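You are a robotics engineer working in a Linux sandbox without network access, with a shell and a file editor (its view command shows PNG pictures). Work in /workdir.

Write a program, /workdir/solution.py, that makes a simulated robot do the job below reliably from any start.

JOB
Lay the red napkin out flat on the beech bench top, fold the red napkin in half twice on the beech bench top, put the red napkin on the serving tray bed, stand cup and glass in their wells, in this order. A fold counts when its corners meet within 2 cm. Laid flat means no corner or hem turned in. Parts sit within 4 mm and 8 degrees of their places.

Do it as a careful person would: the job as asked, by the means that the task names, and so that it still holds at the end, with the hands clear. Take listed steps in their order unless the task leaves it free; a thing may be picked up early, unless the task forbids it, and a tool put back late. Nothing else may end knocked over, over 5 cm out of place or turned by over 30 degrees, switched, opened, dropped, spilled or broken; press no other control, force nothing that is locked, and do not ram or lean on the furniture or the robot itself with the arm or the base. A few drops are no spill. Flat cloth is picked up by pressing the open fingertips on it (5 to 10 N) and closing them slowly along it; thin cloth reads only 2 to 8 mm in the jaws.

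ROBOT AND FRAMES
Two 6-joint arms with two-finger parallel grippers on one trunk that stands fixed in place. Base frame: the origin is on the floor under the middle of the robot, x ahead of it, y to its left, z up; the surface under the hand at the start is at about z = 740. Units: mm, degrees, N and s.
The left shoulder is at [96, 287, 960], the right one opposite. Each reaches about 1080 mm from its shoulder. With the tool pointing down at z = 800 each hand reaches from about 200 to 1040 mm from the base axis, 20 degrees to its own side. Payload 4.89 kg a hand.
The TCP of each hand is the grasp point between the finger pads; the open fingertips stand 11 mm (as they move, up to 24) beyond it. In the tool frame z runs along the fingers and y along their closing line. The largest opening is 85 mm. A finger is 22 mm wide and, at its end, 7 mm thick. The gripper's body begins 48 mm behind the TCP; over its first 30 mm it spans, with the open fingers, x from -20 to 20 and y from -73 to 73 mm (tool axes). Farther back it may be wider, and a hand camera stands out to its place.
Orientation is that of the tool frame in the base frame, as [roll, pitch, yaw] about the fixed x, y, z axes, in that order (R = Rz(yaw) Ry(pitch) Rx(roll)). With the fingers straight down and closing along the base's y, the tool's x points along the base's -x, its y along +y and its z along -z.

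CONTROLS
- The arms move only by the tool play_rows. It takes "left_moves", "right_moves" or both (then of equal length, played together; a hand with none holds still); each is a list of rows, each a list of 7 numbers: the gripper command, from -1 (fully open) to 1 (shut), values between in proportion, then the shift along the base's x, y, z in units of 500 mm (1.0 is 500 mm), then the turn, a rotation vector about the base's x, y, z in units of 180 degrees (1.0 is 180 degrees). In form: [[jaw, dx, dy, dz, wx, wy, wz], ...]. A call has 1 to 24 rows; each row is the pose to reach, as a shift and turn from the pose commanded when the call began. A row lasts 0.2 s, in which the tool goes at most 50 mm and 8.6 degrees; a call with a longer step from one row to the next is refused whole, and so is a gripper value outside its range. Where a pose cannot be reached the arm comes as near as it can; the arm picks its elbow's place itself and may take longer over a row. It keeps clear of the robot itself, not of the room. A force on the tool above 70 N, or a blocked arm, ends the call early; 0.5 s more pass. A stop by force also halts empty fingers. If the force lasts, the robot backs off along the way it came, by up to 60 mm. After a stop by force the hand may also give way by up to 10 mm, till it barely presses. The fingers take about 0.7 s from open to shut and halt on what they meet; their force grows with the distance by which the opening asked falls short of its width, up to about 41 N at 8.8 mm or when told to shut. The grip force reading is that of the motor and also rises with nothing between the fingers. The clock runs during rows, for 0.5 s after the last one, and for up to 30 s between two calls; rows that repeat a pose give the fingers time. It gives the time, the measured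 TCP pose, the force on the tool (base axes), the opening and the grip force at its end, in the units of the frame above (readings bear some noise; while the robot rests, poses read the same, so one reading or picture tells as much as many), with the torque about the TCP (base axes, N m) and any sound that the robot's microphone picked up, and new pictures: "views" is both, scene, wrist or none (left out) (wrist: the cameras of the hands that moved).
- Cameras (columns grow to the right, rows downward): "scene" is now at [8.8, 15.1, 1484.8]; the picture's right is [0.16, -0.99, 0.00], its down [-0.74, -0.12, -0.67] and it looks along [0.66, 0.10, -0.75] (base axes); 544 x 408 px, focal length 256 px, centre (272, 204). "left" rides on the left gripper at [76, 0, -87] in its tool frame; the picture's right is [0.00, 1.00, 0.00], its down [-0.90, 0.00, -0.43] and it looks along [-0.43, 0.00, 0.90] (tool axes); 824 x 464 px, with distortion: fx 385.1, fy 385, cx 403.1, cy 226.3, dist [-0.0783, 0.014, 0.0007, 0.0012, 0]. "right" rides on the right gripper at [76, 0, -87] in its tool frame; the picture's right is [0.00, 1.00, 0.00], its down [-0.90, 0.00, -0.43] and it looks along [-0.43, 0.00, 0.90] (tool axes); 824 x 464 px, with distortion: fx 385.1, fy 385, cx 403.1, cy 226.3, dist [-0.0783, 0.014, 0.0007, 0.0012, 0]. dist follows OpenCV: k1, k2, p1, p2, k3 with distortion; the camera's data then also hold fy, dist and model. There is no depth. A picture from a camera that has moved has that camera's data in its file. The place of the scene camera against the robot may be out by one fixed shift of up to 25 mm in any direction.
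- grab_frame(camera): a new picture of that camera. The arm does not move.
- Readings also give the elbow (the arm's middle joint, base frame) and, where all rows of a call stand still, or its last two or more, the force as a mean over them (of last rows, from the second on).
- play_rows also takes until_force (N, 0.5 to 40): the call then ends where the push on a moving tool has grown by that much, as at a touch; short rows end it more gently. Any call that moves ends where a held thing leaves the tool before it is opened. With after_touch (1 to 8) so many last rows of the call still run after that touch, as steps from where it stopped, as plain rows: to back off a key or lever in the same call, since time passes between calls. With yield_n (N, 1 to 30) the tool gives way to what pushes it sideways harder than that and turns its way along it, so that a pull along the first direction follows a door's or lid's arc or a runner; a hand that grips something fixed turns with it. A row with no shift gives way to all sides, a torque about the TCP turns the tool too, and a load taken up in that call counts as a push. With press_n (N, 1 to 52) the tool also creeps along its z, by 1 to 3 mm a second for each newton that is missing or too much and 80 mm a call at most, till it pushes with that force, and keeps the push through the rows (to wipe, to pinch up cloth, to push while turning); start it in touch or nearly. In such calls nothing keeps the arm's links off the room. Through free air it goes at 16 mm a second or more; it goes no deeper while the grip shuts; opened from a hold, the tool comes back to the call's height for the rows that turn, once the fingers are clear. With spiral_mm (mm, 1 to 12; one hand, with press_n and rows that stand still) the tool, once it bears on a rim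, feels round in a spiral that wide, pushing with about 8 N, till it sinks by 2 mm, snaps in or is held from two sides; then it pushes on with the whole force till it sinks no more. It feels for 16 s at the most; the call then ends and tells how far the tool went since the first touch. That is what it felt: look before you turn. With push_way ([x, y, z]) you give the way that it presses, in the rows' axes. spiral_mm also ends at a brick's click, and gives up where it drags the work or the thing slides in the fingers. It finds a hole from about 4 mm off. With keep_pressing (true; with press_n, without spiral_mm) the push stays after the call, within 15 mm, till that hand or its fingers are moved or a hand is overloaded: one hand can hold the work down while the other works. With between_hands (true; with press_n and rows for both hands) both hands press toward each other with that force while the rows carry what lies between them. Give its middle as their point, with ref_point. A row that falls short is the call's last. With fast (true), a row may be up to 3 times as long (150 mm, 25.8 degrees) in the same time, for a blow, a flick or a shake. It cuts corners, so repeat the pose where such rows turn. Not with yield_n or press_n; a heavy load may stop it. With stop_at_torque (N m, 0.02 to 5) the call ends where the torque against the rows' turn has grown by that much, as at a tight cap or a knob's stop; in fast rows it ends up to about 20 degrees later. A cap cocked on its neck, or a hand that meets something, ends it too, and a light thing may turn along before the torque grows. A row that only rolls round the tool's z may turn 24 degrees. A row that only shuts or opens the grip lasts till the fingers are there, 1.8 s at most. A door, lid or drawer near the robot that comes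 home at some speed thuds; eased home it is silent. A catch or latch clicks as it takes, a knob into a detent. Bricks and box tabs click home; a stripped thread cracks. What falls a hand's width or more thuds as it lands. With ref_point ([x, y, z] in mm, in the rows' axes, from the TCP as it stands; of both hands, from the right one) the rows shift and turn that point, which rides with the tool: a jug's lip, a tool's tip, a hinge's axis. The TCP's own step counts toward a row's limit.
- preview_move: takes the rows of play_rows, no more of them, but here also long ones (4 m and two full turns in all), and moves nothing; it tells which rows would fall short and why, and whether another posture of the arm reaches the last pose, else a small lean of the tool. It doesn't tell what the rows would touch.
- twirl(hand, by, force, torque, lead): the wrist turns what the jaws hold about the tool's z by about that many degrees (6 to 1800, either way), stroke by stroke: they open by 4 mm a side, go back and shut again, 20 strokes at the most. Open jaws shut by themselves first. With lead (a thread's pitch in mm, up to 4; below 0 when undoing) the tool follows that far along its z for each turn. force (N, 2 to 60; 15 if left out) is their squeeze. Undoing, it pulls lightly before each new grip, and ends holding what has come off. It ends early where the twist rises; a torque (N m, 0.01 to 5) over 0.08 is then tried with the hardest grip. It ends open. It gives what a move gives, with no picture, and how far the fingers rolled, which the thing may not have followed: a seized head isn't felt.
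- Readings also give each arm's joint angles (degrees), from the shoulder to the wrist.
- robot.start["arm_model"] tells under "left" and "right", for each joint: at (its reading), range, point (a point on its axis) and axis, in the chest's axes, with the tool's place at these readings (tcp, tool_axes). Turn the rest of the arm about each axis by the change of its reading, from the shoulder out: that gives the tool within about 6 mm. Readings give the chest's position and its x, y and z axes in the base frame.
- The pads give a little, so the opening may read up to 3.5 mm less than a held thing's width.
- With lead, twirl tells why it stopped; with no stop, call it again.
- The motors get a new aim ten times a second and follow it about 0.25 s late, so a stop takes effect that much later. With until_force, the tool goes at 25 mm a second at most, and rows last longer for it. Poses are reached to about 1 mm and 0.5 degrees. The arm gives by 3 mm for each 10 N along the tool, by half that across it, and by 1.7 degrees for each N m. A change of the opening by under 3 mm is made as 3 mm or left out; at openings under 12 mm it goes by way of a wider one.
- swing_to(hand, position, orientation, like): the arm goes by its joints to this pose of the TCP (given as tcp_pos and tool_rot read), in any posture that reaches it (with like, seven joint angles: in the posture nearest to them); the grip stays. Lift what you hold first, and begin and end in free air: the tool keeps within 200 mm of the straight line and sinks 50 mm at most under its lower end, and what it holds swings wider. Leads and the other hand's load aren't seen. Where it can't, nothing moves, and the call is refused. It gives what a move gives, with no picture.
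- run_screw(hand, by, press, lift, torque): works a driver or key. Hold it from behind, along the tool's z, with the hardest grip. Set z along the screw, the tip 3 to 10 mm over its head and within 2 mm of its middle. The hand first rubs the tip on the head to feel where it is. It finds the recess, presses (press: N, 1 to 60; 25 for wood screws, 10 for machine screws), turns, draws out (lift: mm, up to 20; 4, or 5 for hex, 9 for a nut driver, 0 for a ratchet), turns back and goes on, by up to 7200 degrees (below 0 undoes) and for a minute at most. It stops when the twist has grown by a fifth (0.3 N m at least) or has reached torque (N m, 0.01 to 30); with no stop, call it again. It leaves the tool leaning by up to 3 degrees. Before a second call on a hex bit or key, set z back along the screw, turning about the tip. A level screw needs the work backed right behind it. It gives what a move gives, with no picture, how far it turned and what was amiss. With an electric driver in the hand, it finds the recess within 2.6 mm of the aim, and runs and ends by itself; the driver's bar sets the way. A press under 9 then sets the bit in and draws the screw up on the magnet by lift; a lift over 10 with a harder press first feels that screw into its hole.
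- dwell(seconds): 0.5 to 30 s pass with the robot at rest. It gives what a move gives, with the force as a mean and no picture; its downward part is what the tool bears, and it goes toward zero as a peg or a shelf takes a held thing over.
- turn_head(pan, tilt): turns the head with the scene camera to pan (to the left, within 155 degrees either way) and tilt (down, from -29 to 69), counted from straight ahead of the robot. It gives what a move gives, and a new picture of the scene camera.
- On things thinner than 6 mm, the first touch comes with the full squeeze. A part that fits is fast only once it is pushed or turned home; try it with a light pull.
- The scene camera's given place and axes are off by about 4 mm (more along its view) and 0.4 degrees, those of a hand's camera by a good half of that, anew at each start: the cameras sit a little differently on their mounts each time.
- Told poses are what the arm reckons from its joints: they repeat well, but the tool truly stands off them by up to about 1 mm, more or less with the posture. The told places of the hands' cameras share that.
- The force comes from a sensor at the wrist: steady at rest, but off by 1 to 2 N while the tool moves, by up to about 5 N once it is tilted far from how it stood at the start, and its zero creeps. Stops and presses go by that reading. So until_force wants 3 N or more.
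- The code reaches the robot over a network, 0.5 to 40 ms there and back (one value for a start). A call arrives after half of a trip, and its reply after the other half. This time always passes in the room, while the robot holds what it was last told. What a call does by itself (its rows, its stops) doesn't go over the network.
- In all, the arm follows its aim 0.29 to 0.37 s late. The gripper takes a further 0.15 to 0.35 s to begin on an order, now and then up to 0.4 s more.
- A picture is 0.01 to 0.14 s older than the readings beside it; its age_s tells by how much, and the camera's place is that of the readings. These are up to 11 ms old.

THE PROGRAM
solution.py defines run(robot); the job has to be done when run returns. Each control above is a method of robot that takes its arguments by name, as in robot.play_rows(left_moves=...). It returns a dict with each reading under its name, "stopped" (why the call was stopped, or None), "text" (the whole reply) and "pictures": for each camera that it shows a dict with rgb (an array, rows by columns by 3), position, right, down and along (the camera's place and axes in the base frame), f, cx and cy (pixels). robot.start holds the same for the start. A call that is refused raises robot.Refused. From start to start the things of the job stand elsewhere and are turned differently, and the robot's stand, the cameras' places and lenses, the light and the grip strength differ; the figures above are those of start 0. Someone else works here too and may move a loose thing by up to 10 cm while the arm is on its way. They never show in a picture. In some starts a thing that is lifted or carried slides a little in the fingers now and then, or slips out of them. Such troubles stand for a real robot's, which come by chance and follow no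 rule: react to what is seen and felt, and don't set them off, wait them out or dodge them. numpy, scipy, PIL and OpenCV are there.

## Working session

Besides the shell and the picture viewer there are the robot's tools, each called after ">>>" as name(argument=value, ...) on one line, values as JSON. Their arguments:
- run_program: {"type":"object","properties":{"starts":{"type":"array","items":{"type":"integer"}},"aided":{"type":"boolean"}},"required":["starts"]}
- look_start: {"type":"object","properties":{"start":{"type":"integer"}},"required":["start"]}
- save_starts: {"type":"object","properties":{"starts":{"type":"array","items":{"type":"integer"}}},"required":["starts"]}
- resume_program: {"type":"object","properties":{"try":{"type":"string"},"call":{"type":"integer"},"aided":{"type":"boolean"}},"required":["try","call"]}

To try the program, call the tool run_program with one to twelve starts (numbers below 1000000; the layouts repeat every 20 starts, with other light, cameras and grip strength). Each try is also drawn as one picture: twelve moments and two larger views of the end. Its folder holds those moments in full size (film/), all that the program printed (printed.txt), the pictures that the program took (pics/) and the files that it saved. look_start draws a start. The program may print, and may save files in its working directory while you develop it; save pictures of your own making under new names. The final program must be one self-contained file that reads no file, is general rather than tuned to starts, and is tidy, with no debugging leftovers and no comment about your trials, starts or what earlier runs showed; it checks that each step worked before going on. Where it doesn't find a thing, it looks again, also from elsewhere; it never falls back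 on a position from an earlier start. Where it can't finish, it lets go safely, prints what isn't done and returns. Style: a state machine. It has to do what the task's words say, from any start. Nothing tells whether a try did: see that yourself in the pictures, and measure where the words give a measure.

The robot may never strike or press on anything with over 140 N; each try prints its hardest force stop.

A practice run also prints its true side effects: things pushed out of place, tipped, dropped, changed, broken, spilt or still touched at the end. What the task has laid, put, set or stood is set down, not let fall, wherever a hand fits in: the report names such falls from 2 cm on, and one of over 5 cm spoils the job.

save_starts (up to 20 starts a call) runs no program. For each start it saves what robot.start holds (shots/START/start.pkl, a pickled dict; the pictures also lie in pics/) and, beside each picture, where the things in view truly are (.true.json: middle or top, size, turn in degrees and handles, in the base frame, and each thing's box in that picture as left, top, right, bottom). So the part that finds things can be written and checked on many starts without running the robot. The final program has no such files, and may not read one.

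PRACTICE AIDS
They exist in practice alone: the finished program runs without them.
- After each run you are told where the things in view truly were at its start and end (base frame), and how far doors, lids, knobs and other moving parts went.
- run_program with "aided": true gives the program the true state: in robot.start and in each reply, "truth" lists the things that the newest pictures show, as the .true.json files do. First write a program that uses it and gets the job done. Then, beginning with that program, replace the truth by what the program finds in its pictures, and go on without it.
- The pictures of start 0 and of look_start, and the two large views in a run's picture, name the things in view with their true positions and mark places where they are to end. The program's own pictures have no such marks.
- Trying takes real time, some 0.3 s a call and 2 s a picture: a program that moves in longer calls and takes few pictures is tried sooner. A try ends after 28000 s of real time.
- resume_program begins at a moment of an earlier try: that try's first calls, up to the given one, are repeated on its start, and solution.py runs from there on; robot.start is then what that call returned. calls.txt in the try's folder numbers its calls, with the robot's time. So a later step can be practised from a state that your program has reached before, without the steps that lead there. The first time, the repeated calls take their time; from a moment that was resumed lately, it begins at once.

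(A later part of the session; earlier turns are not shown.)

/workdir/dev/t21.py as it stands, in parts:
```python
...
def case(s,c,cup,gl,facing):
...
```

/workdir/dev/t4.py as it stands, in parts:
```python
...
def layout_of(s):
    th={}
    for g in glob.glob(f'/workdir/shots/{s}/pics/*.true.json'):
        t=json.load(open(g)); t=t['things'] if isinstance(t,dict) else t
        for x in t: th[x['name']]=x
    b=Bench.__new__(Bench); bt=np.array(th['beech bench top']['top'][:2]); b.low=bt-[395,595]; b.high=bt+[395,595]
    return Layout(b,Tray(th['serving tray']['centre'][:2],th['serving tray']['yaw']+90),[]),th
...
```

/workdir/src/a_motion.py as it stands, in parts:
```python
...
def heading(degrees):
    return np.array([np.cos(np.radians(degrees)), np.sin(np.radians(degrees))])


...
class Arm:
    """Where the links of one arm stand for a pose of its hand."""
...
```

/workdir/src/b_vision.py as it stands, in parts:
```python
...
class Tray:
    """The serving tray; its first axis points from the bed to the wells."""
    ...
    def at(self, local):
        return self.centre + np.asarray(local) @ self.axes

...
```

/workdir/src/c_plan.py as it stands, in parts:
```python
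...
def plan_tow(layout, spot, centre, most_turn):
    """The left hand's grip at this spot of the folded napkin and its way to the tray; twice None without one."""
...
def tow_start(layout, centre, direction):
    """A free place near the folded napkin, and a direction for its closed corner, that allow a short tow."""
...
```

```bash
cd /workdir; cat build.sh; grep -nE "V\.get|690" src/*.py | grep -v '#dev'; grep -n "BITE + 16" src/*.py; grep -n "def tow_ways" -A48 src/*.py | cut -c1-150; grep -n "def tow_start" -A36 src/*.py | cut -c1-150; cat dev/t21.py
```

```text
#!/bin/sh
cd /workdir/src
if [ "$1" = final ]; then cat head.py a_motion.py b_vision.py c_plan.py d_skills.py e_job.py | grep -v '#dev$' > ../solution.py
else cat a_motion.py dev.py b_vision.py c_plan.py d_skills.py e_job.py $1 > ../solution.py; fi
python3 -m py_compile ../solution.py
src/dev.py:33:    if V.get('recall') and not J.calibrated and os.path.exists(_key(J)):
src/e_job.py:7:    MOST_SETBACKS, MOST_STEPS, MOST_SECONDS = 14, 120, 690
src/e_job.py:368:        hands.move({page.helper: [at_height(inside, V.get('brush', 11) + 2), at_height(tip, V.get('brush', 11))]}, step=10.0, short=True)
src/x_e2.py:23:        d=(oc-c)@inward; s=(oc-c)@along; goal=d.max()-V.get('short',0)
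src/x_go.py:8:    J.napkin_xy=np.array(V['at'],float); J.picks=1; J.folds=V.get('folds',0); J.strip=J.strip_goal=plan_folds(J.layout)[1]
src/x_go.py:10:    J.run(getattr(J,V.get('from','look_at_napkin')))
src/x_i1.py:8:    if V.get('wait'): self.hands.call('dwell',seconds=30); self.hands.call('dwell',seconds=30)
src/x_i1.py:9:    for line in V.get('lines',[]):
src/x_k.py:10:    through(H,[arrange(g,goal,z+15,turn,0,extra)],30); H.call('dwell',seconds=V.get('rest',0.5)); E.oc(tag+' below')
src/x_k.py:11:    through(H,[arrange(g,(xe+60,y),z,turn,tilt,extra),arrange(g,(xe+length+margin-25,y),V.get('z2',25),turn,tilt,extra),arrange(g,(xe+length+margin,y),8,turn,tilt,extra)],V.get('speed',20)); E.oc(tag+' laid')
src/x_k.py:19:    q=look(E); k=facing(q,np.array([1,0])); n=left_of(q.along(k)); s=V.get('side',42)/q.sides[k]
src/x_k.py:22:    return edge_lay(E,g,330,y,30,wrap(90-bearing(pts[0]-pts[1])),40,'RE',lift=[(0,100),(150*n,250),(300*n,365)],extra=V.get('x0',0))
src/x_k.py:24:    q=look(E); k=facing(q,np.array([0,1])); a,b=q.on_side(k),q.on_side(k+2); u=unit(b-a); i=V.get('in1',14)
src/x_k.py:25:    g={'left':best_grip('left',a+i*u,left_of(u)),'right':best_grip('right',b-i*u,left_of(u))}; E.pinch(g,V.get('op1',44),9)
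src/x_k.py:26:    oc=edge_lay(E,g,175,y,V.get('m1',40),wrap(90-bearing(a-b)),30,'F1',extra=V.get('x1',0),tilt=V.get('t1',20))
src/x_k.py:32:    pa,pb=a+V.get('ins',18)*u,b-V.get('inh',40)*u
src/x_k.py:33:    le=V.get('lean',12); g={'left':nearest_yaw('left',pose(pa,0,bearing(u),le*u),prefer=-170),'right':nearest_yaw('right',pose(pb,0,bearing(-u),-le*u))}
src/x_k.py:35:    op=V.get('op2',76); H.travel({h:at_height(p,HOVER) for h,p in g.items()},gap=op)
src/x_k.py:37:    H.grip(HANDS,[op]*5+list(np.arange(op-V.get('cs',15),11,-V.get('cs',15)))+[V.get('ask',0)]*5,press_n=V.get('f2',10)); show(H,'pinched'); H.holding={h:'napkin' for h in HANDS}; E.oc('pinched')
src/x_k.py:38:    oc=edge_lay(E,g,175,y,V.get('m2',50),wrap(90-bearing(a-b)),30,'F2',extra=V.get('x2',0),tilt=V.get('t2',20))
src/x_m1.py:18:    if V.get('look'):
src/x_n.py:7:    H=E.hands; cs=V.get('cs')
src/x_n.py:9:    if V.get('steps'):
src/x_n.py:13:        H.grip(names,[V.get('ask',0)]*5,press_n=f)
src/x_n.py:14:    elif V.get('free'):
src/x_n.py:17:    else: H.grip(names,[op]*5+closing+[V.get('ask',0)]*5,press_n=f)
src/x_n.py:20:    a=spine+V.get('ins',18)*u+V.get('offs',0)*w; b=hems-V.get('inh',40)*u+V.get('offh',0)*w
src/x_n.py:21:    ll,lr=V.get('lean',(11,11)); op=V.get('op',76); f=V.get('f',5)
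src/x_n.py:25:    for names in V.get('order',[HANDS]):
src/x_n.py:27:        for o1,o2 in V.get('gather',[]):
src/x_n.py:35:        if len(names)==1 and V.get('raise') and names==V['order'][0]:
src/x_o.py:13:    H.grip(names,[o1]*5+list(np.linspace(o1,o2,2+int((o1-o2)/V.get('cs',9)))[1:])+[o2],press_n=f)
src/x_o.py:16:    else: H.grip(names,[0]*5,press_n=V.get('f',5))
src/x_o.py:19:    lam=V.get('lam',45); f=V.get('f',5); op=V.get('op',84); g1=V.get('g1',35)
src/x_o.py:20:    a=spine+V.get('ins',18)*u; b=hems-(V.get('d',15)+11*np.cos(np.radians(lam)))*u
src/x_o.py:27:    for o1,o2 in V.get('more',[(84,12)]):
src/x_o.py:32:    H.picture('right'); squeeze(H,['right'],V.get('free',0))
src/x_o.py:34:    dz={'left':0,'right':V.get('dz',-14)}
src/x_q.py:35:    op,inset=V.get('dop',52),V.get('din',20)
src/x_q.py:38:    gaps=[op]*5+list(np.arange(op-8,11,-8))+[0]*3; shift=np.clip((op-np.array([op]+gaps[:-1],float))/2,0,op/2)*V.get('follow',1)
src/x_q.py:46:    a,b=spine+V.get('ins',14)*u+V.get('offs',0)*w,hems-V.get('inh',2)*u+V.get('offh',0)*w
src/x_q.py:48:    pinch2(E,grips,{'left':V.get('ops',48),'right':V.get('oph',48)},V.get('f',6),V.get('free',0)); rel(E,'pinched',(spine+hems)/2); [H.picture(h) for h in HANDS]
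src/x_q.py:52:    if V.get('from','flat')=='flat':
src/x_r.py:37:    V.update(variant()); E=Exp(robot); E.setup(*V.get('layout',[(435,-295),(1225,895),(673,481,253)]))
src/x_s.py:14:    cols=V.get('cols',4); ims=CROPS+[CROPS[0]*0]*(-len(CROPS)%cols)
src/x_s.py:36:    tolerant(lambda: H.move({h:[shifted(H.pose(h),up=3)]*2+[at_height(H.pose(h),HOVER)] for h in names},short=True,gap=to+V.get('loose',10)))
src/x_t.py:10:    H=E.hands; op,to,ll=V.get('op',60),V.get('to',32),V.get('ll',32); edge=tip+(V.get('side',8)+op/2)*u
src/x_t.py:11:    L=nearest_yaw('left',pose(edge+V.get('D',40)*v,0,bearing(v),-ll*v)); gap=V.get('gap',44)
src/x_t.py:12:    w=scoop_poses('right',edge,v,90,V.get('a',45),gap,V.get('d',6),V.get('end',(24,20)))
src/x_t.py:13:    H.travel({'left':at_height(L,HOVER),'right':w[0]},gap=op); ready(E,'left',L,op); close_on(E,'left',op,to,V.get('f',6)); H.holding['left']='napkin'
src/x_t.py:24:    a,b=np.array(V['spine'],float); op=V.get('ops',40); ends,ins=V.get('ends',18),V.get('ins',12)
src/x_t.py:28:    S=nearest_yaw('left',pose(a2+ends*u-ins*v,0,bearing(u),V.get('tilt',-5)*v))
src/x_t.py:30:    b=b+now[order[:2],:2].mean(0)-goal; goal=now[order[:2],:2].mean(0); P=H.poses(); b2=V.get('b',40); aside=V.get('side',8)+V.get('op',60)/2
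src/x_t.py:31:    last={'right':pose(goal+V.get('land',22)*v-aside*u,V.get('zr',14),P['right'][3]-180,b2*v),'left':pose(b-ends*u-ins*v,V.get('zl',12),P['left'][3]+V.get('yaw',180))}
src/x_t.py:33:    for t,z,r in V.get('arc',[(0.08,35,0.03),(0.25,90,0.25),(0.48,150,0.5),(0.7,110,0.75),(0.92,45,0.97),(1,0,1)]):
src/x_u.py:14:    cols=V.get('cols',4); ims=CROPS+[CROPS[0]*0]*(-len(CROPS)%cols)
src/x_v.py:8:    side,inset,op=V.get('side1',42),V.get('inset1',12),V.get('op1',40)
src/x_v.py:18:    edge=E.layout.bench.low[0]; xh=edge+70; yc=V.get('yc',-26); first=middle_of(grips); turn=wrap(90-bearing(grips['left'][:2]-grips['right'][:2]))
src/x_v.py:26:    at=lambda h,dx,z: within_reach(h,pose(c[h]+(dx,0)+V.get('ly',side-5)*inw[h],z,grips[h][3]+turn)); n=V.get('n',6)
src/x_v.py:29:    H.move({h:[at(h,V.get('lx',25),V.get('lz',14))] for h in HANDS},step=12); diff('down')
src/x_v.py:30:    H.holding={h:None for h in HANDS}; P=H.poses(); o=V.get('o1',30)
src/x_w.py:7:    H=E.hands; op,to,ll=V.get('op',70),V.get('to',42),V.get('ll',32); edge=tip+(V.get('side',8)+op/2)*u
src/x_w.py:8:    L=nearest_yaw('left',pose(edge+V.get('D',44)*v,0,bearing(v),-ll*v)); gap=V.get('gap',32); a=V.get('a',58); d=V.get('d',12)
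src/x_w.py:9:    c,s=heading(a); P=lambda x,z: nearest_yaw('right',pose(edge+x*v,z,bearing(v)+90,a*v)); z=(gap/2+7)*s+V.get('dz',1); x=gap/2*c
src/x_w.py:10:    H.travel({'left':at_height(L,HOVER),'right':P(x-100,130)},gap=op); ready(E,'left',L,op); close_on(E,'left',op,to,V.get('f',6)); H.holding['left']='napkin'
src/x_w.py:14:    gaps=list(np.linspace(gap,12,4)[1:])+[0]*5; ts=np.array([.2,.4,.6,.6,.8,1,1,1]); first,last=P(x+d,z),P(d+V.get('dx',1),7*s+V.get('rise',9))
src/x_w.py:22:    if H.gap('right')<1.9 or V.get('only'): return
src/x_w.py:23:    op=V.get('ops',44); ends,ins=V.get('ends',18),V.get('ins',12)
src/x_w.py:26:    S=nearest_yaw('left',pose(a2+ends*u-ins*v,0,bearing(u),V.get('tilt',0)*v))
src/x_w.py:27:    H.move({'left':[at_height(S,40)]},gap=op); H.move({'right':[shifted(H.pose('right'),V.get('give',14)*v)]},short=True); ready(E,'left',S,op); crop(H,'left'); close_on(E,'left',op,0); H.holding['left']='napkin'; crop(H,'left'); now=rel(E,'both',tip,ids)
src/x_w.py:28:    b=b+now[order[:2],:2].mean(0)-goal; goal=now[order[:2],:2].mean(0); P=H.poses(); b2=V.get('b',45); aside=V.get('side',8)+V.get('op',70)/2
src/x_w.py:29:    last={'right':pose(goal+V.get('land',14)*v-aside*u,V.get('zr',14),P['right'][3]-180,b2*v),'left':pose(b-ends*u-V.get('lands',24)*v,V.get('zl',14),P['left'][3]+V.get('yaw',180))}
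src/x_w.py:31:    for t,z,r in V.get('arc',[(0.08,35,0.03),(0.25,90,0.25),(0.48,150,0.5),(0.7,110,0.75),(0.92,45,0.97),(1,0,1)]):
src/x_w.py:33:            p=P[h]+r*(last[h]-P[h]); p[:3]=P[h][:3]+t*(last[h][:3]-P[h][:3]); p[2]=max(p[2],740+z); p[:2]-=(h=='left')*V.get('slack',20)*min(1,4*r*(1-r)*2)*v; ways[h].append(p)
src/x_w.py:44:    begin(E); oc=fold1(E) if V.get('f1',1) else see(E,'f1',380,200)
src/x_y.py:4:    return pose(C+q0*v+t*line+r*c*out,r*s+V.get('extra',6),yaw,-V.get('alean',10)*line*min(1,r/60)),line,out
src/x_y.py:8:    u=unit(goal-C+b-a); v=left_of(u); beta=V.get('beta',40); op=V.get('ops',44); ends,ins=V.get('ends',18),V.get('ins',12)
src/x_y.py:10:    line=peel_pose(C,u,v,S[:2],0,beta,90,0)[1]; lam=V.get('lam',30)
src/x_y.py:13:    H.move({'right':[B(-15,30)]},gap=85,short=True); G=S[:2]-V.get('gv',10)*v
src/x_y.py:14:    for q0 in V.get('stages',[30,0,-20,-40,-60]):
src/x_y.py:15:        p=peel_pose(C,u,v,G,q0,beta,V.get('tilt',75),S[3]+V.get('ayaw',30))[0]
src/x_y.py:19:    begin(E); oc=fold1(E) if V.get('f1',1) else see(E,'f1',380,200)
src/x_z.py:4:    edge=E.layout.bench.low[0]; goal=np.array([edge-V.get('O',52),V.get('y0',-60)]); turn=wrap(V.get('az',28)-bearing(u))
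src/x_z.py:6:    st=lambda t,z: {h:within_reach(h,pose(mid+t*(mid2-mid)+turned(SIDE[h]*(L/2-V.get('pin',75))*u,t*turn),z,bearing(-SIDE[h]*u)+t*turn)) for h in HANDS}
src/x_z.py:7:    H.travel(st(0,HOVER),gap=V.get('pg',76)); H.move({h:[p] for h,p in st(0,-2).items()},step=25.,short=True); H.grip(HANDS,[V.get('pg',76)]*5,press_n=4)
src/x_z.py:19:    edge=E.layout.bench.low[0]; x=edge-V.get('cl',23); hem=C+u*(x-C[0])/u[0]; a=V.get('a',45); gap=V.get('gap',66); n=np.array([0,-1.]); cs,sn=heading(a)
src/x_z.py:23:    d,deep=V.get('d',20),V.get('deep',-36); op=V.get('ops',44); ends,ins=V.get('ends',18),V.get('ins',12)
src/x_z.py:32:    H.move({'left':[shifted(H.pose('left'),V.get('give',14)*v,10)]},short=True)
src/x_z.py:34:    log('R far moved',now[far,:2].mean(0)-oc[far,:2].mean(0)); P0=H.poses(); b2=V.get('b',50); az=bearing(v)+V.get('laz',15)
src/x_z.py:35:    last={'left':pose(goal+(vg+V.get('lv',0))*v-(ug+V.get('lu',0))*u,V.get('zr',14),az+90,b2*heading(az)),'right':pose(gs-ends*u-V.get('lands',24)*v,V.get('zl',14),P0['right'][3]-V.get('yaw',170))}
src/x_z.py:37:    for t,z,r in V.get('arc',[(0.08,35,0.03),(0.25,90,0.25),(0.48,150,0.5),(0.7,105,0.75),(0.9,42,0.97),(1,0,1)]):
src/x_z.py:39:            p=P0[h]+r*(last[h]-P0[h]); p[:3]=P0[h][:3]+t*(last[h][:3]-P0[h][:3]); p[2]=max(p[2],740+z); p[:2]-=(h=='right')*V.get('slack',15)*min(1,8*r*(1-r))*v; ways[h].append(p)
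src/x_z.py:50:    begin(E); oc=fold1(E) if V.get('f1',1) else see(E,'f1',380,200)
src/c_plan.py:234:        corner = strip.far_open + (self.BITE + 16) * strip.across - 8 * strip.along
src/c_plan.py:357:def tow_ways(layout, grip, centre):
src/c_plan.py-358-    """Ways for the fingers that draw the folded napkin by one corner onto the tray's bed, best first.
src/c_plan.py-359-    The napkin follows like a trailer, so each is a curve that ends along one of the bed's diagonals."""
src/c_plan.py-360-    reach, facing = norm(grip - centre), unit(grip - centre)
src/c_plan.py-361-    t = np.linspace(0, 1, 40)[:, None]
src/c_plan.py-362-    weights = np.hstack([(1 - t) ** 3, 3 * t * (1 - t) ** 2, 3 * t * t * (1 - t), t ** 3])
src/c_plan.py-363-    options, bed = [], layout.tray.at(Tray.BED)
src/c_plan.py-364-    if norm(centre - bed) < 70:
src/c_plan.py-365-        arriving = heading(bearing(facing) + wrap(layout.tray.yaw + 45 - bearing(facing), 90))
src/c_plan.py-366-        return [(np.linspace(grip, bed + (reach + 5) * arriving, 6), np.zeros(6))]
src/c_plan.py-367-    for angle, first, last in itertools.product((45, 135, 225, 315), (80, 160, 300), (150, 250, 400, 550)):
src/c_plan.py-368-        arriving, behind = heading(layout.tray.yaw + angle), 0.45 * reach
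src/c_plan.py-369-        a, b = centre - behind * facing, bed - (behind + 46) * arriving
src/c_plan.py-370-        track = np.vstack([weights @ [a, a + first * facing, b - last * arriving, b],
src/c_plan.py-371-                           b + np.outer([20, 40], arriving)])
src/c_plan.py-372-        steps = np.gradient(track, axis=0)
src/c_plan.py-373-        lengths = np.linalg.norm(steps, axis=1)
src/c_plan.py-374-        angles = np.unwrap(np.arctan2(steps[:, 1], steps[:, 0]))
src/c_plan.py-375-        angles[0] += np.radians(wrap(bearing(facing) - np.degrees(angles[0])))
src/c_plan.py-376-        ahead = np.c_[np.cos(angles), np.sin(angles)]
src/c_plan.py-377-        fingers = track + (behind + reach) * ahead
src/c_plan.py-378-        sharpest = np.max(np.abs(np.gradient(angles)) / lengths)
src/c_plan.py-379-        room = min(layout.room(track + behind * ahead, bare=False).min() - 70,
src/c_plan.py-380-                   layout.room(fingers, bare=False).min())
src/c_plan.py-381-        if room > 0 and sharpest < 1 / 25:
src/c_plan.py-382-            options.append((lengths.sum() + 30000 * sharpest, fingers, np.degrees(angles - angles[0])))
src/c_plan.py-383-    return [option[1:] for option in sorted(options, key=lambda option: option[0])]
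src/c_plan.py-384-
src/c_plan.py-385-
src/c_plan.py-386-def plan_tow(layout, spot, centre, most_turn):
src/c_plan.py-387-    """The left hand's grip at this spot of the folded napkin and its way to the tray; twice None without one."""
src/c_plan.py-388-    jaws = spot + np.outer([-42, 0, 42], left_of(unit(spot - centre)))
src/c_plan.py-389-    if layout.tray.distance(centre) > -40 and layout.tray.distance(jaws).min() < 26:
src/c_plan.py-390-        return None, None
src/c_plan.py-391-    for (fingers, turns), side in itertools.product(tow_ways(layout, spot, centre), (0, 180)):
src/c_plan.py-392-        grip = grip_at("left", spot, bearing(spot - centre) + side)
src/c_plan.py-393-        if grip is not None and np.abs(np.diff(turns)).sum() < most_turn:
src/c_plan.py-394-            way = [within_reach("left", pose(xy, 32, grip[3] + turn)) for xy, turn in zip(fingers, turns)]
src/c_plan.py-395-            way = way[:-2] + [at_height(way[-2], 26), at_height(way[-1], 16)]
src/c_plan.py-396-            if Hands.is_free({**Hands.REST, "left": grip}, {"left": way}):
src/c_plan.py-397-                return grip, way
src/c_plan.py-398-    return None, None
src/c_plan.py-399-
src/c_plan.py-400-
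src/c_plan.py-401-def tow_start(layout, centre, direction):
src/c_plan.py-402-    """A free place near the folded napkin, and a direction for its closed corner, that allow a short tow."""
src/c_plan.py-403-    options = []
src/c_plan.py-404-    for offset, turn in itertools.product(Grid.around((25, 25), 175, 50).points().reshape(-1, 2), (0, 30, -30)):
src/c_plan.py-405-        place = centre + offset
src/c_plan.py:401:def tow_start(layout, centre, direction):
src/c_plan.py-402-    """A free place near the folded napkin, and a direction for its closed corner, that allow a short tow."""
src/c_plan.py-403-    options = []
src/c_plan.py-404-    for offset, turn in itertools.product(Grid.around((25, 25), 175, 50).points().reshape(-1, 2), (0, 30, -30)):
src/c_plan.py-405-        place = centre + offset
src/c_plan.py-406-        toward = bearing(layout.tray.at(Tray.BED) - place) + turn
src/c_plan.py-407-        if layout.room(place) > 135 and layout.tray.distance(place + 105 * heading(toward)) > 75:
src/c_plan.py-408-            options.append((norm(offset) + abs(turn) + abs(wrap(toward - direction)) / 2, place, toward))
src/c_plan.py-409-    for _, place, toward in sorted(options, key=lambda option: option[0])[:40]:
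src/c_plan.py-410-        if plan_tow(layout, place + 100 * heading(toward), place, 100)[0] is not None:
src/c_plan.py-411-            return place, toward
src/c_plan.py-412-    raise Setback("no way onto the tray")
from t4 import *
class Ve:
    def __init__(s,xy): s.xy=np.array(xy,float)
def case(s,c,cup,gl,facing):
    L,th=layout_of(s); Arm.walls=L.bench.high; L.vessels=(Ve(cup),Ve(gl)); c=np.array(c,float); f=heading(facing); t0=time.time()
    gr,w=plan_tow(L,c+92*f,c,130); out=[s]
    try:
        if gr is None:
            p,t=tow_start(L,c,bearing(f)); out+=['pre',(p-c).round(),round(wrap(t-bearing(f)))]; gr,w=plan_tow(L,p+100*heading(t),p,130)
        W=np.array(w); out+=['turn',round(w[-1][3]-gr[3]),'finger room',[round(cdist([v.xy],W[:,:2]).min()) for v in L.vessels],'bed',L.tray.at(Tray.BED).round()]
    except Setback as e: out+=[e]
    print(*out,'cpu',round(time.time()-t0,1),flush=True)
case(0,(720,-12),(570,701),(544,363),108)
case(9,(569,-54),(855,417),(394,296),108)
case(4,(676,3),(489,684),(854,392),108)
case(17,(671,8),(486,375),(496,525),108)
```

```bash
cd /workdir; cp solution.py sol_111.py
sed -i "s/V.get('brush', 11) + 2/8/; s/at_height(tip, V.get('brush', 11))/at_height(tip, 6)/; s/14, 120, 690/14, 120, 2400/" src/e_job.py
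sed -i "s/(self.BITE + 16) \* strip.across - 8 \* strip.along/(self.BITE + 19) * strip.across - 7 * strip.along/" src/c_plan.py
./build.sh final; grep -nE '\bV\b|truth\(|show\(|#dev|\blog\(' solution.py | grep -v np.log; awk 'length>120{print FILENAME": "FNR}' solution.py; grep -n "MOST_SECONDS" solution.py; python3 -c "import solution; print('ok')"
sed -n 355,375p src/e_job.py; grep -n "def room" -A16 src/*.py | cut -c1-140; grep -n "tow_start\|plan_tow" src/e_job.py src/d_skills.py; head -20 dev/t4.py
cd dev; cat > t22.py <<'E'
exec(open('t21.py').read().split("case(0,")[0])
for dc in [(0,0),(15,10),(-15,-10),(15,-15),(-15,15)]:
    for f in (100,116):
        case(0,np.add((720,-12),dc),(570,701),(544,363),f)
E
timeout 40 python3 t22.py
```

```text
1592:    MOST_SETBACKS, MOST_STEPS, MOST_SECONDS = 14, 120, 2400
1616:            if state is None or setbacks > self.MOST_SETBACKS or self.hands.reading["time_s"] > self.MOST_SECONDS:
ok
        self.slip_off({page.helper: last[page.helper]})
        hands.move({page.helper: [at_height(pin, 55)]}, gap=0.0, short=True)
        truth(hands, 'spine')  #dev
        hands.move({page.helper: [at_height(pin, 11)]}, step=15.0, short=True)
        hands.grip([page.helper], [0.0] * 6, press_n=3, keep_pressing=True)
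        truth(hands, 'pinned')  #dev
        self.slip_off({page.hand: last[page.hand]})
        hands.travel({page.hand: Hands.REST[page.hand]})
        truth(hands, 'freed')  #dev
        self.closed_corner = unit(page.strip.across - page.strip.along)
        tip = within_reach(page.helper, pose(page.strip.far_open + drift + 13 * self.closed_corner, 45, pin[3]))
        inside = shifted(tip, 27 * self.closed_corner)
        hands.move({page.helper: [at_height(pin, 45), inside]}, short=True)
        hands.move({page.helper: [at_height(inside, 8), at_height(tip, 6)]}, step=10.0, short=True)
        truth(hands, 'brushed')  #dev
        self.tamp(page.helper)
        truth(hands, 'FOLD2')  #dev
        self.napkin_xy = page.strip.centre + NAPKIN / 4 * page.strip.along
        self.folds, self.nudges = 2, 0
        return self.check_second_fold

src/a_motion.py:175:def room_beside(hand, p, poses):
src/a_motion.py-176-    """The clearance between the arms with this hand at p and the other one where poses has it."""
src/a_motion.py-177-    return clearance(**{**poses, hand: p})
src/a_motion.py-178-
src/a_motion.py-179-
src/a_motion.py-180-def within_reach(hand, p, most=40.0):
src/a_motion.py-181-    """The pose itself, or with the fingers swung as far as the arm needs to get there and keep off the wall."""
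src/a_motion.py-182-    swings = np.arange(0.0, most + 1, 4.0)[:, None]
src/a_motion.py-183-    out = p[:2] - Arm.base_of(hand)[:2]
src/a_motion.py-184-    reaching = p + swings * np.r_[0, 0, 0, 0, unit(out) * np.sign(norm(out) - 500)]
src/a_motion.py-185-    p = next((q for q in reaching if Arm(hand, q).spare_reach() >= 6), p)
src/a_motion.py-186-    return next((q for q in p + swings * [0, 0, 0, 0, 0, 1] if Arm(hand, q).clears_walls()), p)
src/a_motion.py-187-
src/a_motion.py-188-
src/a_motion.py-189-def nearest_yaw(hand, p, period=360.0, prefer=None):
src/a_motion.py-190-    """The same grip, turned by whole periods so that the wrist stays within its range."""
src/a_motion.py-191-    middle = Arm(hand, p).azimuth
--
src/c_plan.py:11:    def room(self, xy, bare=True):
src/c_plan.py-12-        """How far the points keep from the bench's edges, the vessels and, if bare, the tray."""
src/c_plan.py-13-        rooms = [self.bench.depth(xy)]
src/c_plan.py-14-        rooms += [np.linalg.norm(xy - v.xy, axis=-1) - 110 for v in self.vessels]
src/c_plan.py-15-        return np.min(rooms + [self.tray.distance(xy)] * bare, axis=0)
src/c_plan.py-16-
src/c_plan.py-17-    def level(self, xy):
src/c_plan.py-18-        return Tray.HEIGHT if self.tray.distance(np.asarray(xy[:2])) < 25 else 0.0
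src/c_plan.py-19-
src/c_plan.py-20-    def is_even(self, xy):
src/c_plan.py-21-        """Whether fingers that pinch here keep off the tray's rims and wells."""
src/c_plan.py-22-        on_bed = np.abs((xy[:2] - self.tray.at(Tray.BED)) @ self.tray.axes.T).max() < Tray.BED_HALF - 30
src/c_plan.py-23-        return on_bed or self.tray.distance(xy[:2]) > 35
src/c_plan.py-24-
src/c_plan.py-25-    def workplace(self):
src/c_plan.py-26-        """The middle of the free square, big enough for the open napkin, that suits both hands best."""
src/c_plan.py-27-        centres = self.bench.grid(10.0).points()
--
src/c_plan.py:46:    def room(self, layout, centre, forward, span):
src/c_plan.py-47-        lengthwise, crosswise = np.mgrid[-1:1:9j, -1:1:9j].reshape(2, -1, 1)
src/c_plan.py-48-        half_width = np.where(lengthwise > 0.5, max(self.width, span), self.width) / 2
src/c_plan.py-49-        points = centre + lengthwise * (self.half + 12) * forward + crosswise * half_width * left_of(forward)
src/c_plan.py-50-        bare = points if self.neat else points[lengthwise[:, 0] < -0.4]
src/c_plan.py-51-        return min(layout.room(points, bare=False).min(), layout.room(bare).min())
src/c_plan.py-52-
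src/c_plan.py-53-    def laying(self, grips, centre, forward, turn):
src/c_plan.py-54-        """For each hand the poses from the hanging one to the last."""
src/c_plan.py-55-        ways = {}
src/c_plan.py-56-        for h, p in grips.items():
src/c_plan.py-57-            origin = centre - (self.half + self.tail) * forward + turned(p[:2] - middle_of(grips), turn)
src/c_plan.py-58-            ways[h] = [within_reach(h, pose(origin + s * forward, z, p[3] + turn)) for s, z in self.path]
src/c_plan.py-59-            if not self.neat:
src/c_plan.py-60-                for q in ways[h]:
src/c_plan.py-61-                    q[3] = np.clip(q[3], *Arm(h, q).azimuth + np.array([-150, 150]))
src/c_plan.py-62-        return ways
--
src/c_plan.py:260:    def room(self, xy, height):
src/c_plan.py-261-        """How far these points keep from where the leaning arm comes down to this height."""
src/c_plan.py-262-        last = self.turning(self.held())[-1][self.hand]
src/c_plan.py-263-        balls = np.vstack([np.c_[Arm(self.hand, p).spheres()] for p in self.leaving(last)])
src/c_plan.py-264-        balls = balls[balls[:, 2] - balls[:, 3] < BENCH_Z + height + 12]
src/c_plan.py-265-        return (cdist(np.reshape(xy, (-1, 2)), balls[:, :2]) - balls[:, 3]).min(1)
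src/c_plan.py-266-
src/c_plan.py-267-    def is_feasible(self):
src/c_plan.py-268-        waiting = {self.hand: self.approach()[0], self.helper: at_height(self.pinch, 100)}
src/c_plan.py-269-        stances = [{**waiting, self.hand: p} for p in self.approach()] + [self.held()] + self.turning(self.held())
src/c_plan.py-270-        return (abs(self.overhang - self.OVERHANG) < 7 and abs(self.side * bearing(self.strip.along) - self.SLANT) < 11
src/c_plan.py-271-                and all(Arm(h, p).is_possible() for h, p in waiting.items())
src/c_plan.py-272-                and Hands.is_free(waiting, ways_through(stances), step=70.0, test=Arm.is_reachable))
src/c_plan.py-273-
src/c_plan.py-274-
src/c_plan.py-275-def plan_folds(layout):
src/c_plan.py-276-    """Where to make the first fold, and where to lay the strip for the second, with most room to spare."""
--
src/c_plan.py:279:    def room(ground):
src/c_plan.py-280-        ground = ground.reshape(-1, 2)
src/c_plan.py-281-        return layout.room(np.c_[np.maximum(ground[:, 0], edge + 60), ground[:, 1]]).min()
src/c_plan.py-282-
src/c_plan.py-283-    doublings = [(room(d.ground()), d) for d in (Doubling(edge, y) for y in np.arange(-300, 201, 20.0))]
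src/c_plan.py-284-    for hand, y in itertools.product(HANDS, np.arange(-200, 201, 20.0)):
src/c_plan.py-285-        goal = Strip.planned(hand, np.array([edge - PageTurn.OVERHANG, y]), SIDE[hand] * PageTurn.SLANT)
src/c_plan.py-286-        for spare, doubling in doublings:
src/c_plan.py-287-            if spare > 5 and abs(doubling.hem[1] - y) < 260:
src/c_plan.py-288-                cost = (300 * (hand != "right") + abs(y + 60 * SIDE[hand]) + abs(doubling.hem[1] - y) / 4
src/c_plan.py-289-                        + abs(doubling.hem[1]) / 4 + 4 * max(30 - spare, 0) + 4 * max(45 - room(goal.corners), 0))
src/c_plan.py-290-                options.append((cost, doubling, goal))
src/c_plan.py-291-    for _, doubling, goal in sorted(options, key=lambda option: option[0]):
src/c_plan.py-292-        doubled = Strip.planned(goal.hand, doubling.corners[other(goal.hand)], 90 * SIDE[goal.hand])
src/c_plan.py-293-        stances, ground = doubled.sliding(goal)
src/c_plan.py-294-        nearby = (Strip.planned(goal.hand, goal.near_open + (0, aside), bearing(goal.along) + turn)
src/c_plan.py-295-                  for aside, turn in ((0, 0), (-18, 5), (18, -5)))
--
src/d_skills.py:136:        def rooms(xy):
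src/d_skills.py-137-            reach = np.linalg.norm(xy - Arm.base_of(hand)[:2], axis=-1)
src/d_skills.py-138-            return np.array([np.minimum(self.layout.bench.depth(xy) - 45, Arm.walls[1] - 195 - xy[..., 1]),
src/d_skills.py-139-                             reach - 300, 880 - reach,
src/d_skills.py-140-                             np.linalg.norm(xy - neighbour.xy, axis=-1) - 115,
src/d_skills.py-141-                             napkin.grid.sample(off_cloth, xy, outside=999) - 65])
src/d_skills.py-142-
src/d_skills.py-143-        least = np.minimum(rooms(np.array([vessel.xy, goal])).min(1) - 3, 0)
src/d_skills.py-144-        for count in (5, 4)[:1 + int(self.layout.tray.distance(napkin.centre) < 0)]:
src/d_skills.py-145-            way = way_between(vessel.xy, goal, lambda xy: (rooms(xy) >= least[:, None, None])[:count].all(0))
src/d_skills.py-146-            if way is not None and np.linalg.norm(np.diff(way, axis=0), axis=1).sum() < norm(goal - vessel.xy) + 300:
src/d_skills.py-147-                return way
src/d_skills.py-148-        return None
src/d_skills.py-149-
src/d_skills.py-150-    def parking_way(self, hand, vessel, napkin):
src/d_skills.py-151-        """A way for the left hand to a free spot off the workplace, or for the right hand to hand it over."""
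src/d_skills.py-152-        layout, workplace = self.layout, self.layout.workplace()
src/e_job.py:421:        grip, way = plan_tow(self.layout, spot, quad.centre, 130)
src/e_job.py:423:            centre, direction = tow_start(self.layout, quad.centre, bearing(facing))
from vt import *
import vt,time
exec(open('/workdir/src/c_plan.py').read())
def layout_of(s):
    th={}
    for g in glob.glob(f'/workdir/shots/{s}/pics/*.true.json'):
        t=json.load(open(g)); t=t['things'] if isinstance(t,dict) else t
        for x in t: th[x['name']]=x
    b=Bench.__new__(Bench); bt=np.array(th['beech bench top']['top'][:2]); b.low=bt-[395,595]; b.high=bt+[395,595]
    return Layout(b,Tray(th['serving tray']['centre'][:2],th['serving tray']['yaw']+90),[]),th
def desc(pl):
    if pl is None: return 'NONE'
    return f"c{pl.centre.astype(int).tolist()} d{bearing(pl.forward):.0f} lean{max(norm(p[4:]) for w in pl.laying.values() for p in w):.0f}"
def fw(g): a=bearing(g['left'][:2]-g['right'][:2]); return [a+90,a-90]
if __name__=='__main__':
  for s in range(20):
    t0=time.time(); L,th=layout_of(s); W=L.workplace(); out=[s,W.astype(int)]
    def best(a,b,lay,pref,forwards=None,check=None):
        for g in pairs_of_grips(a,b):
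            pl=lay.plan(L,g,g,forwards or fw(g),pref,check)
0 pre [0. 0.] 18 turn -37 finger room [246, 138] bed [738. 444.] cpu 0.1
0 turn -35 finger room [250, 146] bed [738. 444.] cpu 0.0
0 pre [0. 0.] 20 turn -39 finger room [246, 132] bed [738. 444.] cpu 0.1
0 turn -35 finger room [250, 141] bed [738. 444.] cpu 0.0
0 pre [0. 0.] 16 turn -35 finger room [246, 143] bed [738. 444.] cpu 0.1
0 turn -35 finger room [250, 150] bed [738. 444.] cpu 0.0
0 pre [0. 0.] 20 turn -39 finger room [246, 145] bed [738. 444.] cpu 0.1
0 pre [0. 0.] 4 turn -39 finger room [246, 145] bed [738. 444.] cpu 0.1
0 turn -19 finger room [250, 154] bed [738. 444.] cpu 0.0
0 turn -35 finger room [250, 136] bed [738. 444.] cpu 0.0
```

```bash
cd /workdir; d=$(ls -dt tries/* runs/* 2>/dev/null | head -40); echo "$d" | head -30 | xargs -I{} stat -c '%w %y %n' {} | cut -c12-19,48-55,72-; f=$(grep -rl "no way onto the tray" --include=printed.txt . 2>/dev/null | xargs ls -t | head -1); echo $f; tail -25 $f | cut -c1-200; sed -n 408,440p src/e_job.py
```

```text
16:36:1517:12:30 runs/112_start2004
16:36:1117:12:11 runs/112_start2005
16:34:5317:11:09 runs/112_start2015
16:34:5217:10:13 runs/112_start2002
16:34:5217:10:00 runs/112_start2009
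16:36:1217:09:53 runs/112_start2012
16:34:5317:09:43 runs/112_start2001
16:36:1117:09:41 runs/112_start2007
16:34:5317:09:12 runs/112_start2013
16:36:1517:09:11 runs/112_start2000
16:36:1017:07:54 runs/112_start2016
16:34:5417:05:45 runs/112_start2003
15:24:1516:30:07 runs/111_start3018
15:24:2116:28:49 runs/111_start3017
15:23:0516:16:01 runs/111_start3012
15:23:0716:12:17 runs/111_start3014
15:24:1816:12:02 runs/111_start3020
15:24:1516:11:45 runs/111_start3015
15:23:0716:11:25 runs/111_start3021
15:23:0716:11:08 runs/111_start3019
15:24:1716:11:04 runs/111_start3013
15:23:0716:09:35 runs/111_start3016
15:23:0716:09:31 runs/111_start3023
15:24:1216:08:58 runs/111_start3022
14:45:5815:14:38 runs/110_start2005
14:45:0615:13:59 runs/110_start2004
14:45:5515:13:08 runs/110_start2001
14:45:5415:13:00 runs/110_start2013
14:45:0615:12:58 runs/110_start2015
14:45:0615:11:26 runs/110_start2009
./runs/111_start3020/printed.txt
565 s: prepare
565 s: clear_workplace
565 s: look_at_napkin
565 s: check_second_fold
568 s: serve_napkin
serve_napkin: no way onto the tray
571 s: recover
573 s: survey
578 s: prepare
578 s: clear_workplace
578 s: look_at_napkin
578 s: check_second_fold
581 s: serve_napkin
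serve_napkin: no way onto the tray
583 s: recover
585 s: survey
590 s: prepare
590 s: clear_workplace
590 s: look_at_napkin
590 s: check_second_fold
593 s: serve_napkin
serve_napkin: no way onto the tray
596 s: recover
597 s: survey
Not done: put the napkin on the tray; stand the cup in its well; stand the glass in its well
            return self.serve_napkin
        print("check_second_fold: the corners do not meet")
        return self.inspect

    # --- serving

    def serve_napkin(self):
        """Draws the folded napkin onto the tray's bed by its closed corner, once that points toward the tray."""
        hands, quad = self.hands, self.quad
        self.locate_tray()
        k = int(np.argmax(quad.corners @ self.closed_corner))
        facing = unit(quad.corner(k) - quad.centre)
        spot = quad.tips[k] - 32 * facing
        grip, way = plan_tow(self.layout, spot, quad.centre, 130)
        if grip is None:
            centre, direction = tow_start(self.layout, quad.centre, bearing(facing))
            turn = wrap(direction - bearing(facing))
            log('pre-turn', centre - quad.centre, turn)  #dev
            self.slide(quad.centre, centre - quad.centre, turn, 4.0, self.cloth)
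            self.closed_corner = heading(direction)
            return self.check_second_fold
        log('tow', len(way), 'turn', round(way[-1][3] - grip[3]))  #dev
        self.take_closed_corner(grip, quad.tips[(k + 2) % 4] + 24 * facing)
        try:
            hands.move({"left": way}, step=25.0)
        finally:
            self.closed_corner = turned(facing, hands.pose("left")[3] - grip[3])
        self.check_cloth_held()
        truth(hands, 'towed')  #dev
        self.release(["left"], 56)
        self.napkin_xy = self.layout.tray.at(Tray.BED)
        return self.check_served
```

```bash
cd /workdir/dev; grep -nE "setback|: no |serve_napkin:|Error" ../runs/111_start3020/printed.txt | head -8; cat > t23.py <<'E'
from t4 import *
class Ve:
    def __init__(s,xy): s.xy=np.array(xy,float)
L,th=layout_of(0); Arm.walls=L.bench.high
for gl in [(544,363),(554,363),(564,363),(574,363),(554,350),(564,350),(584,340)]:
    L.vessels=(Ve((570,701)),Ve(gl)); c=np.array((720,-12.)); f=heading(108); t0=time.time()
    gr,w=plan_tow(L,c+80*f,c,130); out=[gl,gr is not None]
    try:
        p,t=tow_start(L,c,108); out+=['pre',(p-c).round(),round(t)]
    except Setback as e: out+=[e]
    print(*out,round(time.time()-t0,1),flush=True)
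print(L.tray.yaw, L.tray.at(Tray.BED))
E
timeout 40 python3 t23.py; grep -n "def parking_way" -A26 ../src/d_skills.py; grep -n "def clear_workplace" -A22 ../src/e_job.py
```

```text
28:serve_napkin: no way onto the tray
36:serve_napkin: no way onto the tray
44:serve_napkin: no way onto the tray
52:serve_napkin: no way onto the tray
60:serve_napkin: no way onto the tray
68:serve_napkin: no way onto the tray
76:serve_napkin: no way onto the tray
84:serve_napkin: no way onto the tray
(544, 363) False pre [0. 0.] 118 0.1
(554, 363) False no way onto the tray 0.5
(564, 363) False no way onto the tray 0.5
(574, 363) False no way onto the tray 0.5
(554, 350) False no way onto the tray 0.5
(564, 350) False no way onto the tray 0.5
(584, 340) False no way onto the tray 0.5
-54.0 [738.3130194  443.97871376]
150:    def parking_way(self, hand, vessel, napkin):
151-        """A way for the left hand to a free spot off the workplace, or for the right hand to hand it over."""
152-        layout, workplace = self.layout, self.layout.workplace()
153-        neighbour = self.cup if vessel is self.glass else self.glass
154-        spots = layout.bench.grid(30.0).points().reshape(-1, 2)
155-        free = ((layout.bench.depth(spots) > 50) & (spots[:, 1] < Arm.walls[1] - 195)
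156-                & (layout.tray.distance(spots) > 70) & (np.linalg.norm(spots - neighbour.xy, axis=1) > 135)
157-                & (cdist(spots, napkin.outline).min(1) > 90) & (self.page.room(spots, vessel.height) > 62))
158-        for h in {hand, "left"}:
159-            free &= np.abs(np.linalg.norm(spots - Arm.base_of(h)[:2], axis=1) - 575) < 225
160-        cost = np.linalg.norm(spots - vessel.xy, axis=1)
161-        if hand == "left":
162-            bed, well = layout.tray.at(Tray.BED), layout.tray.at(vessel.well)
163-            to_well = np.linspace(spots, well, 12)
164-            cost = (np.linalg.norm(spots - well, axis=1)
165-                    + 2 * np.maximum(190 - np.linalg.norm(to_well - bed, axis=-1), 0).max(0)
166-                    + 3 * np.maximum(300 - cdist(spots, np.linspace(workplace, bed, 12)).min(1), 0)
167-                    + 4 * np.maximum(500 - np.linalg.norm(spots - workplace, axis=1), 0)
168-                    + 4 * np.maximum(workplace[1] + 380 - spots[:, 1], 0))
169-        if norm(vessel.xy - Arm.base_of(hand)[:2]) > 850 or not self.vessel_grips(hand, vessel):
170-            return None
171-        spots = (spot for spot in spots[free][np.argsort(cost[free])] if all(
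172-            Arm(h, pose(spot + (0, 15), z, 0)).is_possible() for h in {hand, "left"} for z in (15, 70, 130)))
173-        ways = (self.carry_way(hand, vessel, spot, napkin) for spot in itertools.islice(spots, 12))
174-        return next((way for way in ways if way is not None), None)
175-
176-    def move_vessel(self, hand, vessel, way, floor):
108:    def clear_workplace(self):
109-        """Stands the cup and the glass aside, where the left hand can fetch them later."""
110-        layout = self.layout
111-        self.page = PageTurn(plan_folds(Layout(layout.bench, layout.tray, ()))[1], layout.bench.low[0])
112-        in_the_way = [v for v in layout.vessels if not v.parked and (
113-            v.floor > 0 or norm(v.xy - layout.workplace()) < 480 or self.page.room(v.xy, v.height) < 55)]
114-        for vessel in sorted(in_the_way, key=lambda v: norm(v.xy - Arm.base_of("left")[:2])):
115-            self.locate(vessel)
116-            for hand in HANDS:
117-                way = self.parking_way(hand, vessel, self.cloth)
118-                if way is not None:
119-                    self.move_vessel(hand, vessel, way, 0.0)
120-                    vessel.parked = hand == "left"
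121-                    return self.clear_workplace
122-        if in_the_way:
123-            raise Setback("no way to stand the cup and the glass aside")
124-        return self.look_at_napkin
125-
126-    def look_at_napkin(self):
127-        """Chooses the check that fits how far the napkin has come."""
128-        if self.folds == 2 and self.layout.tray.distance(self.napkin_xy) < -40:
129-            return self.check_served
130-        return (self.inspect, self.check_first_fold, self.check_second_fold)[self.folds]
```

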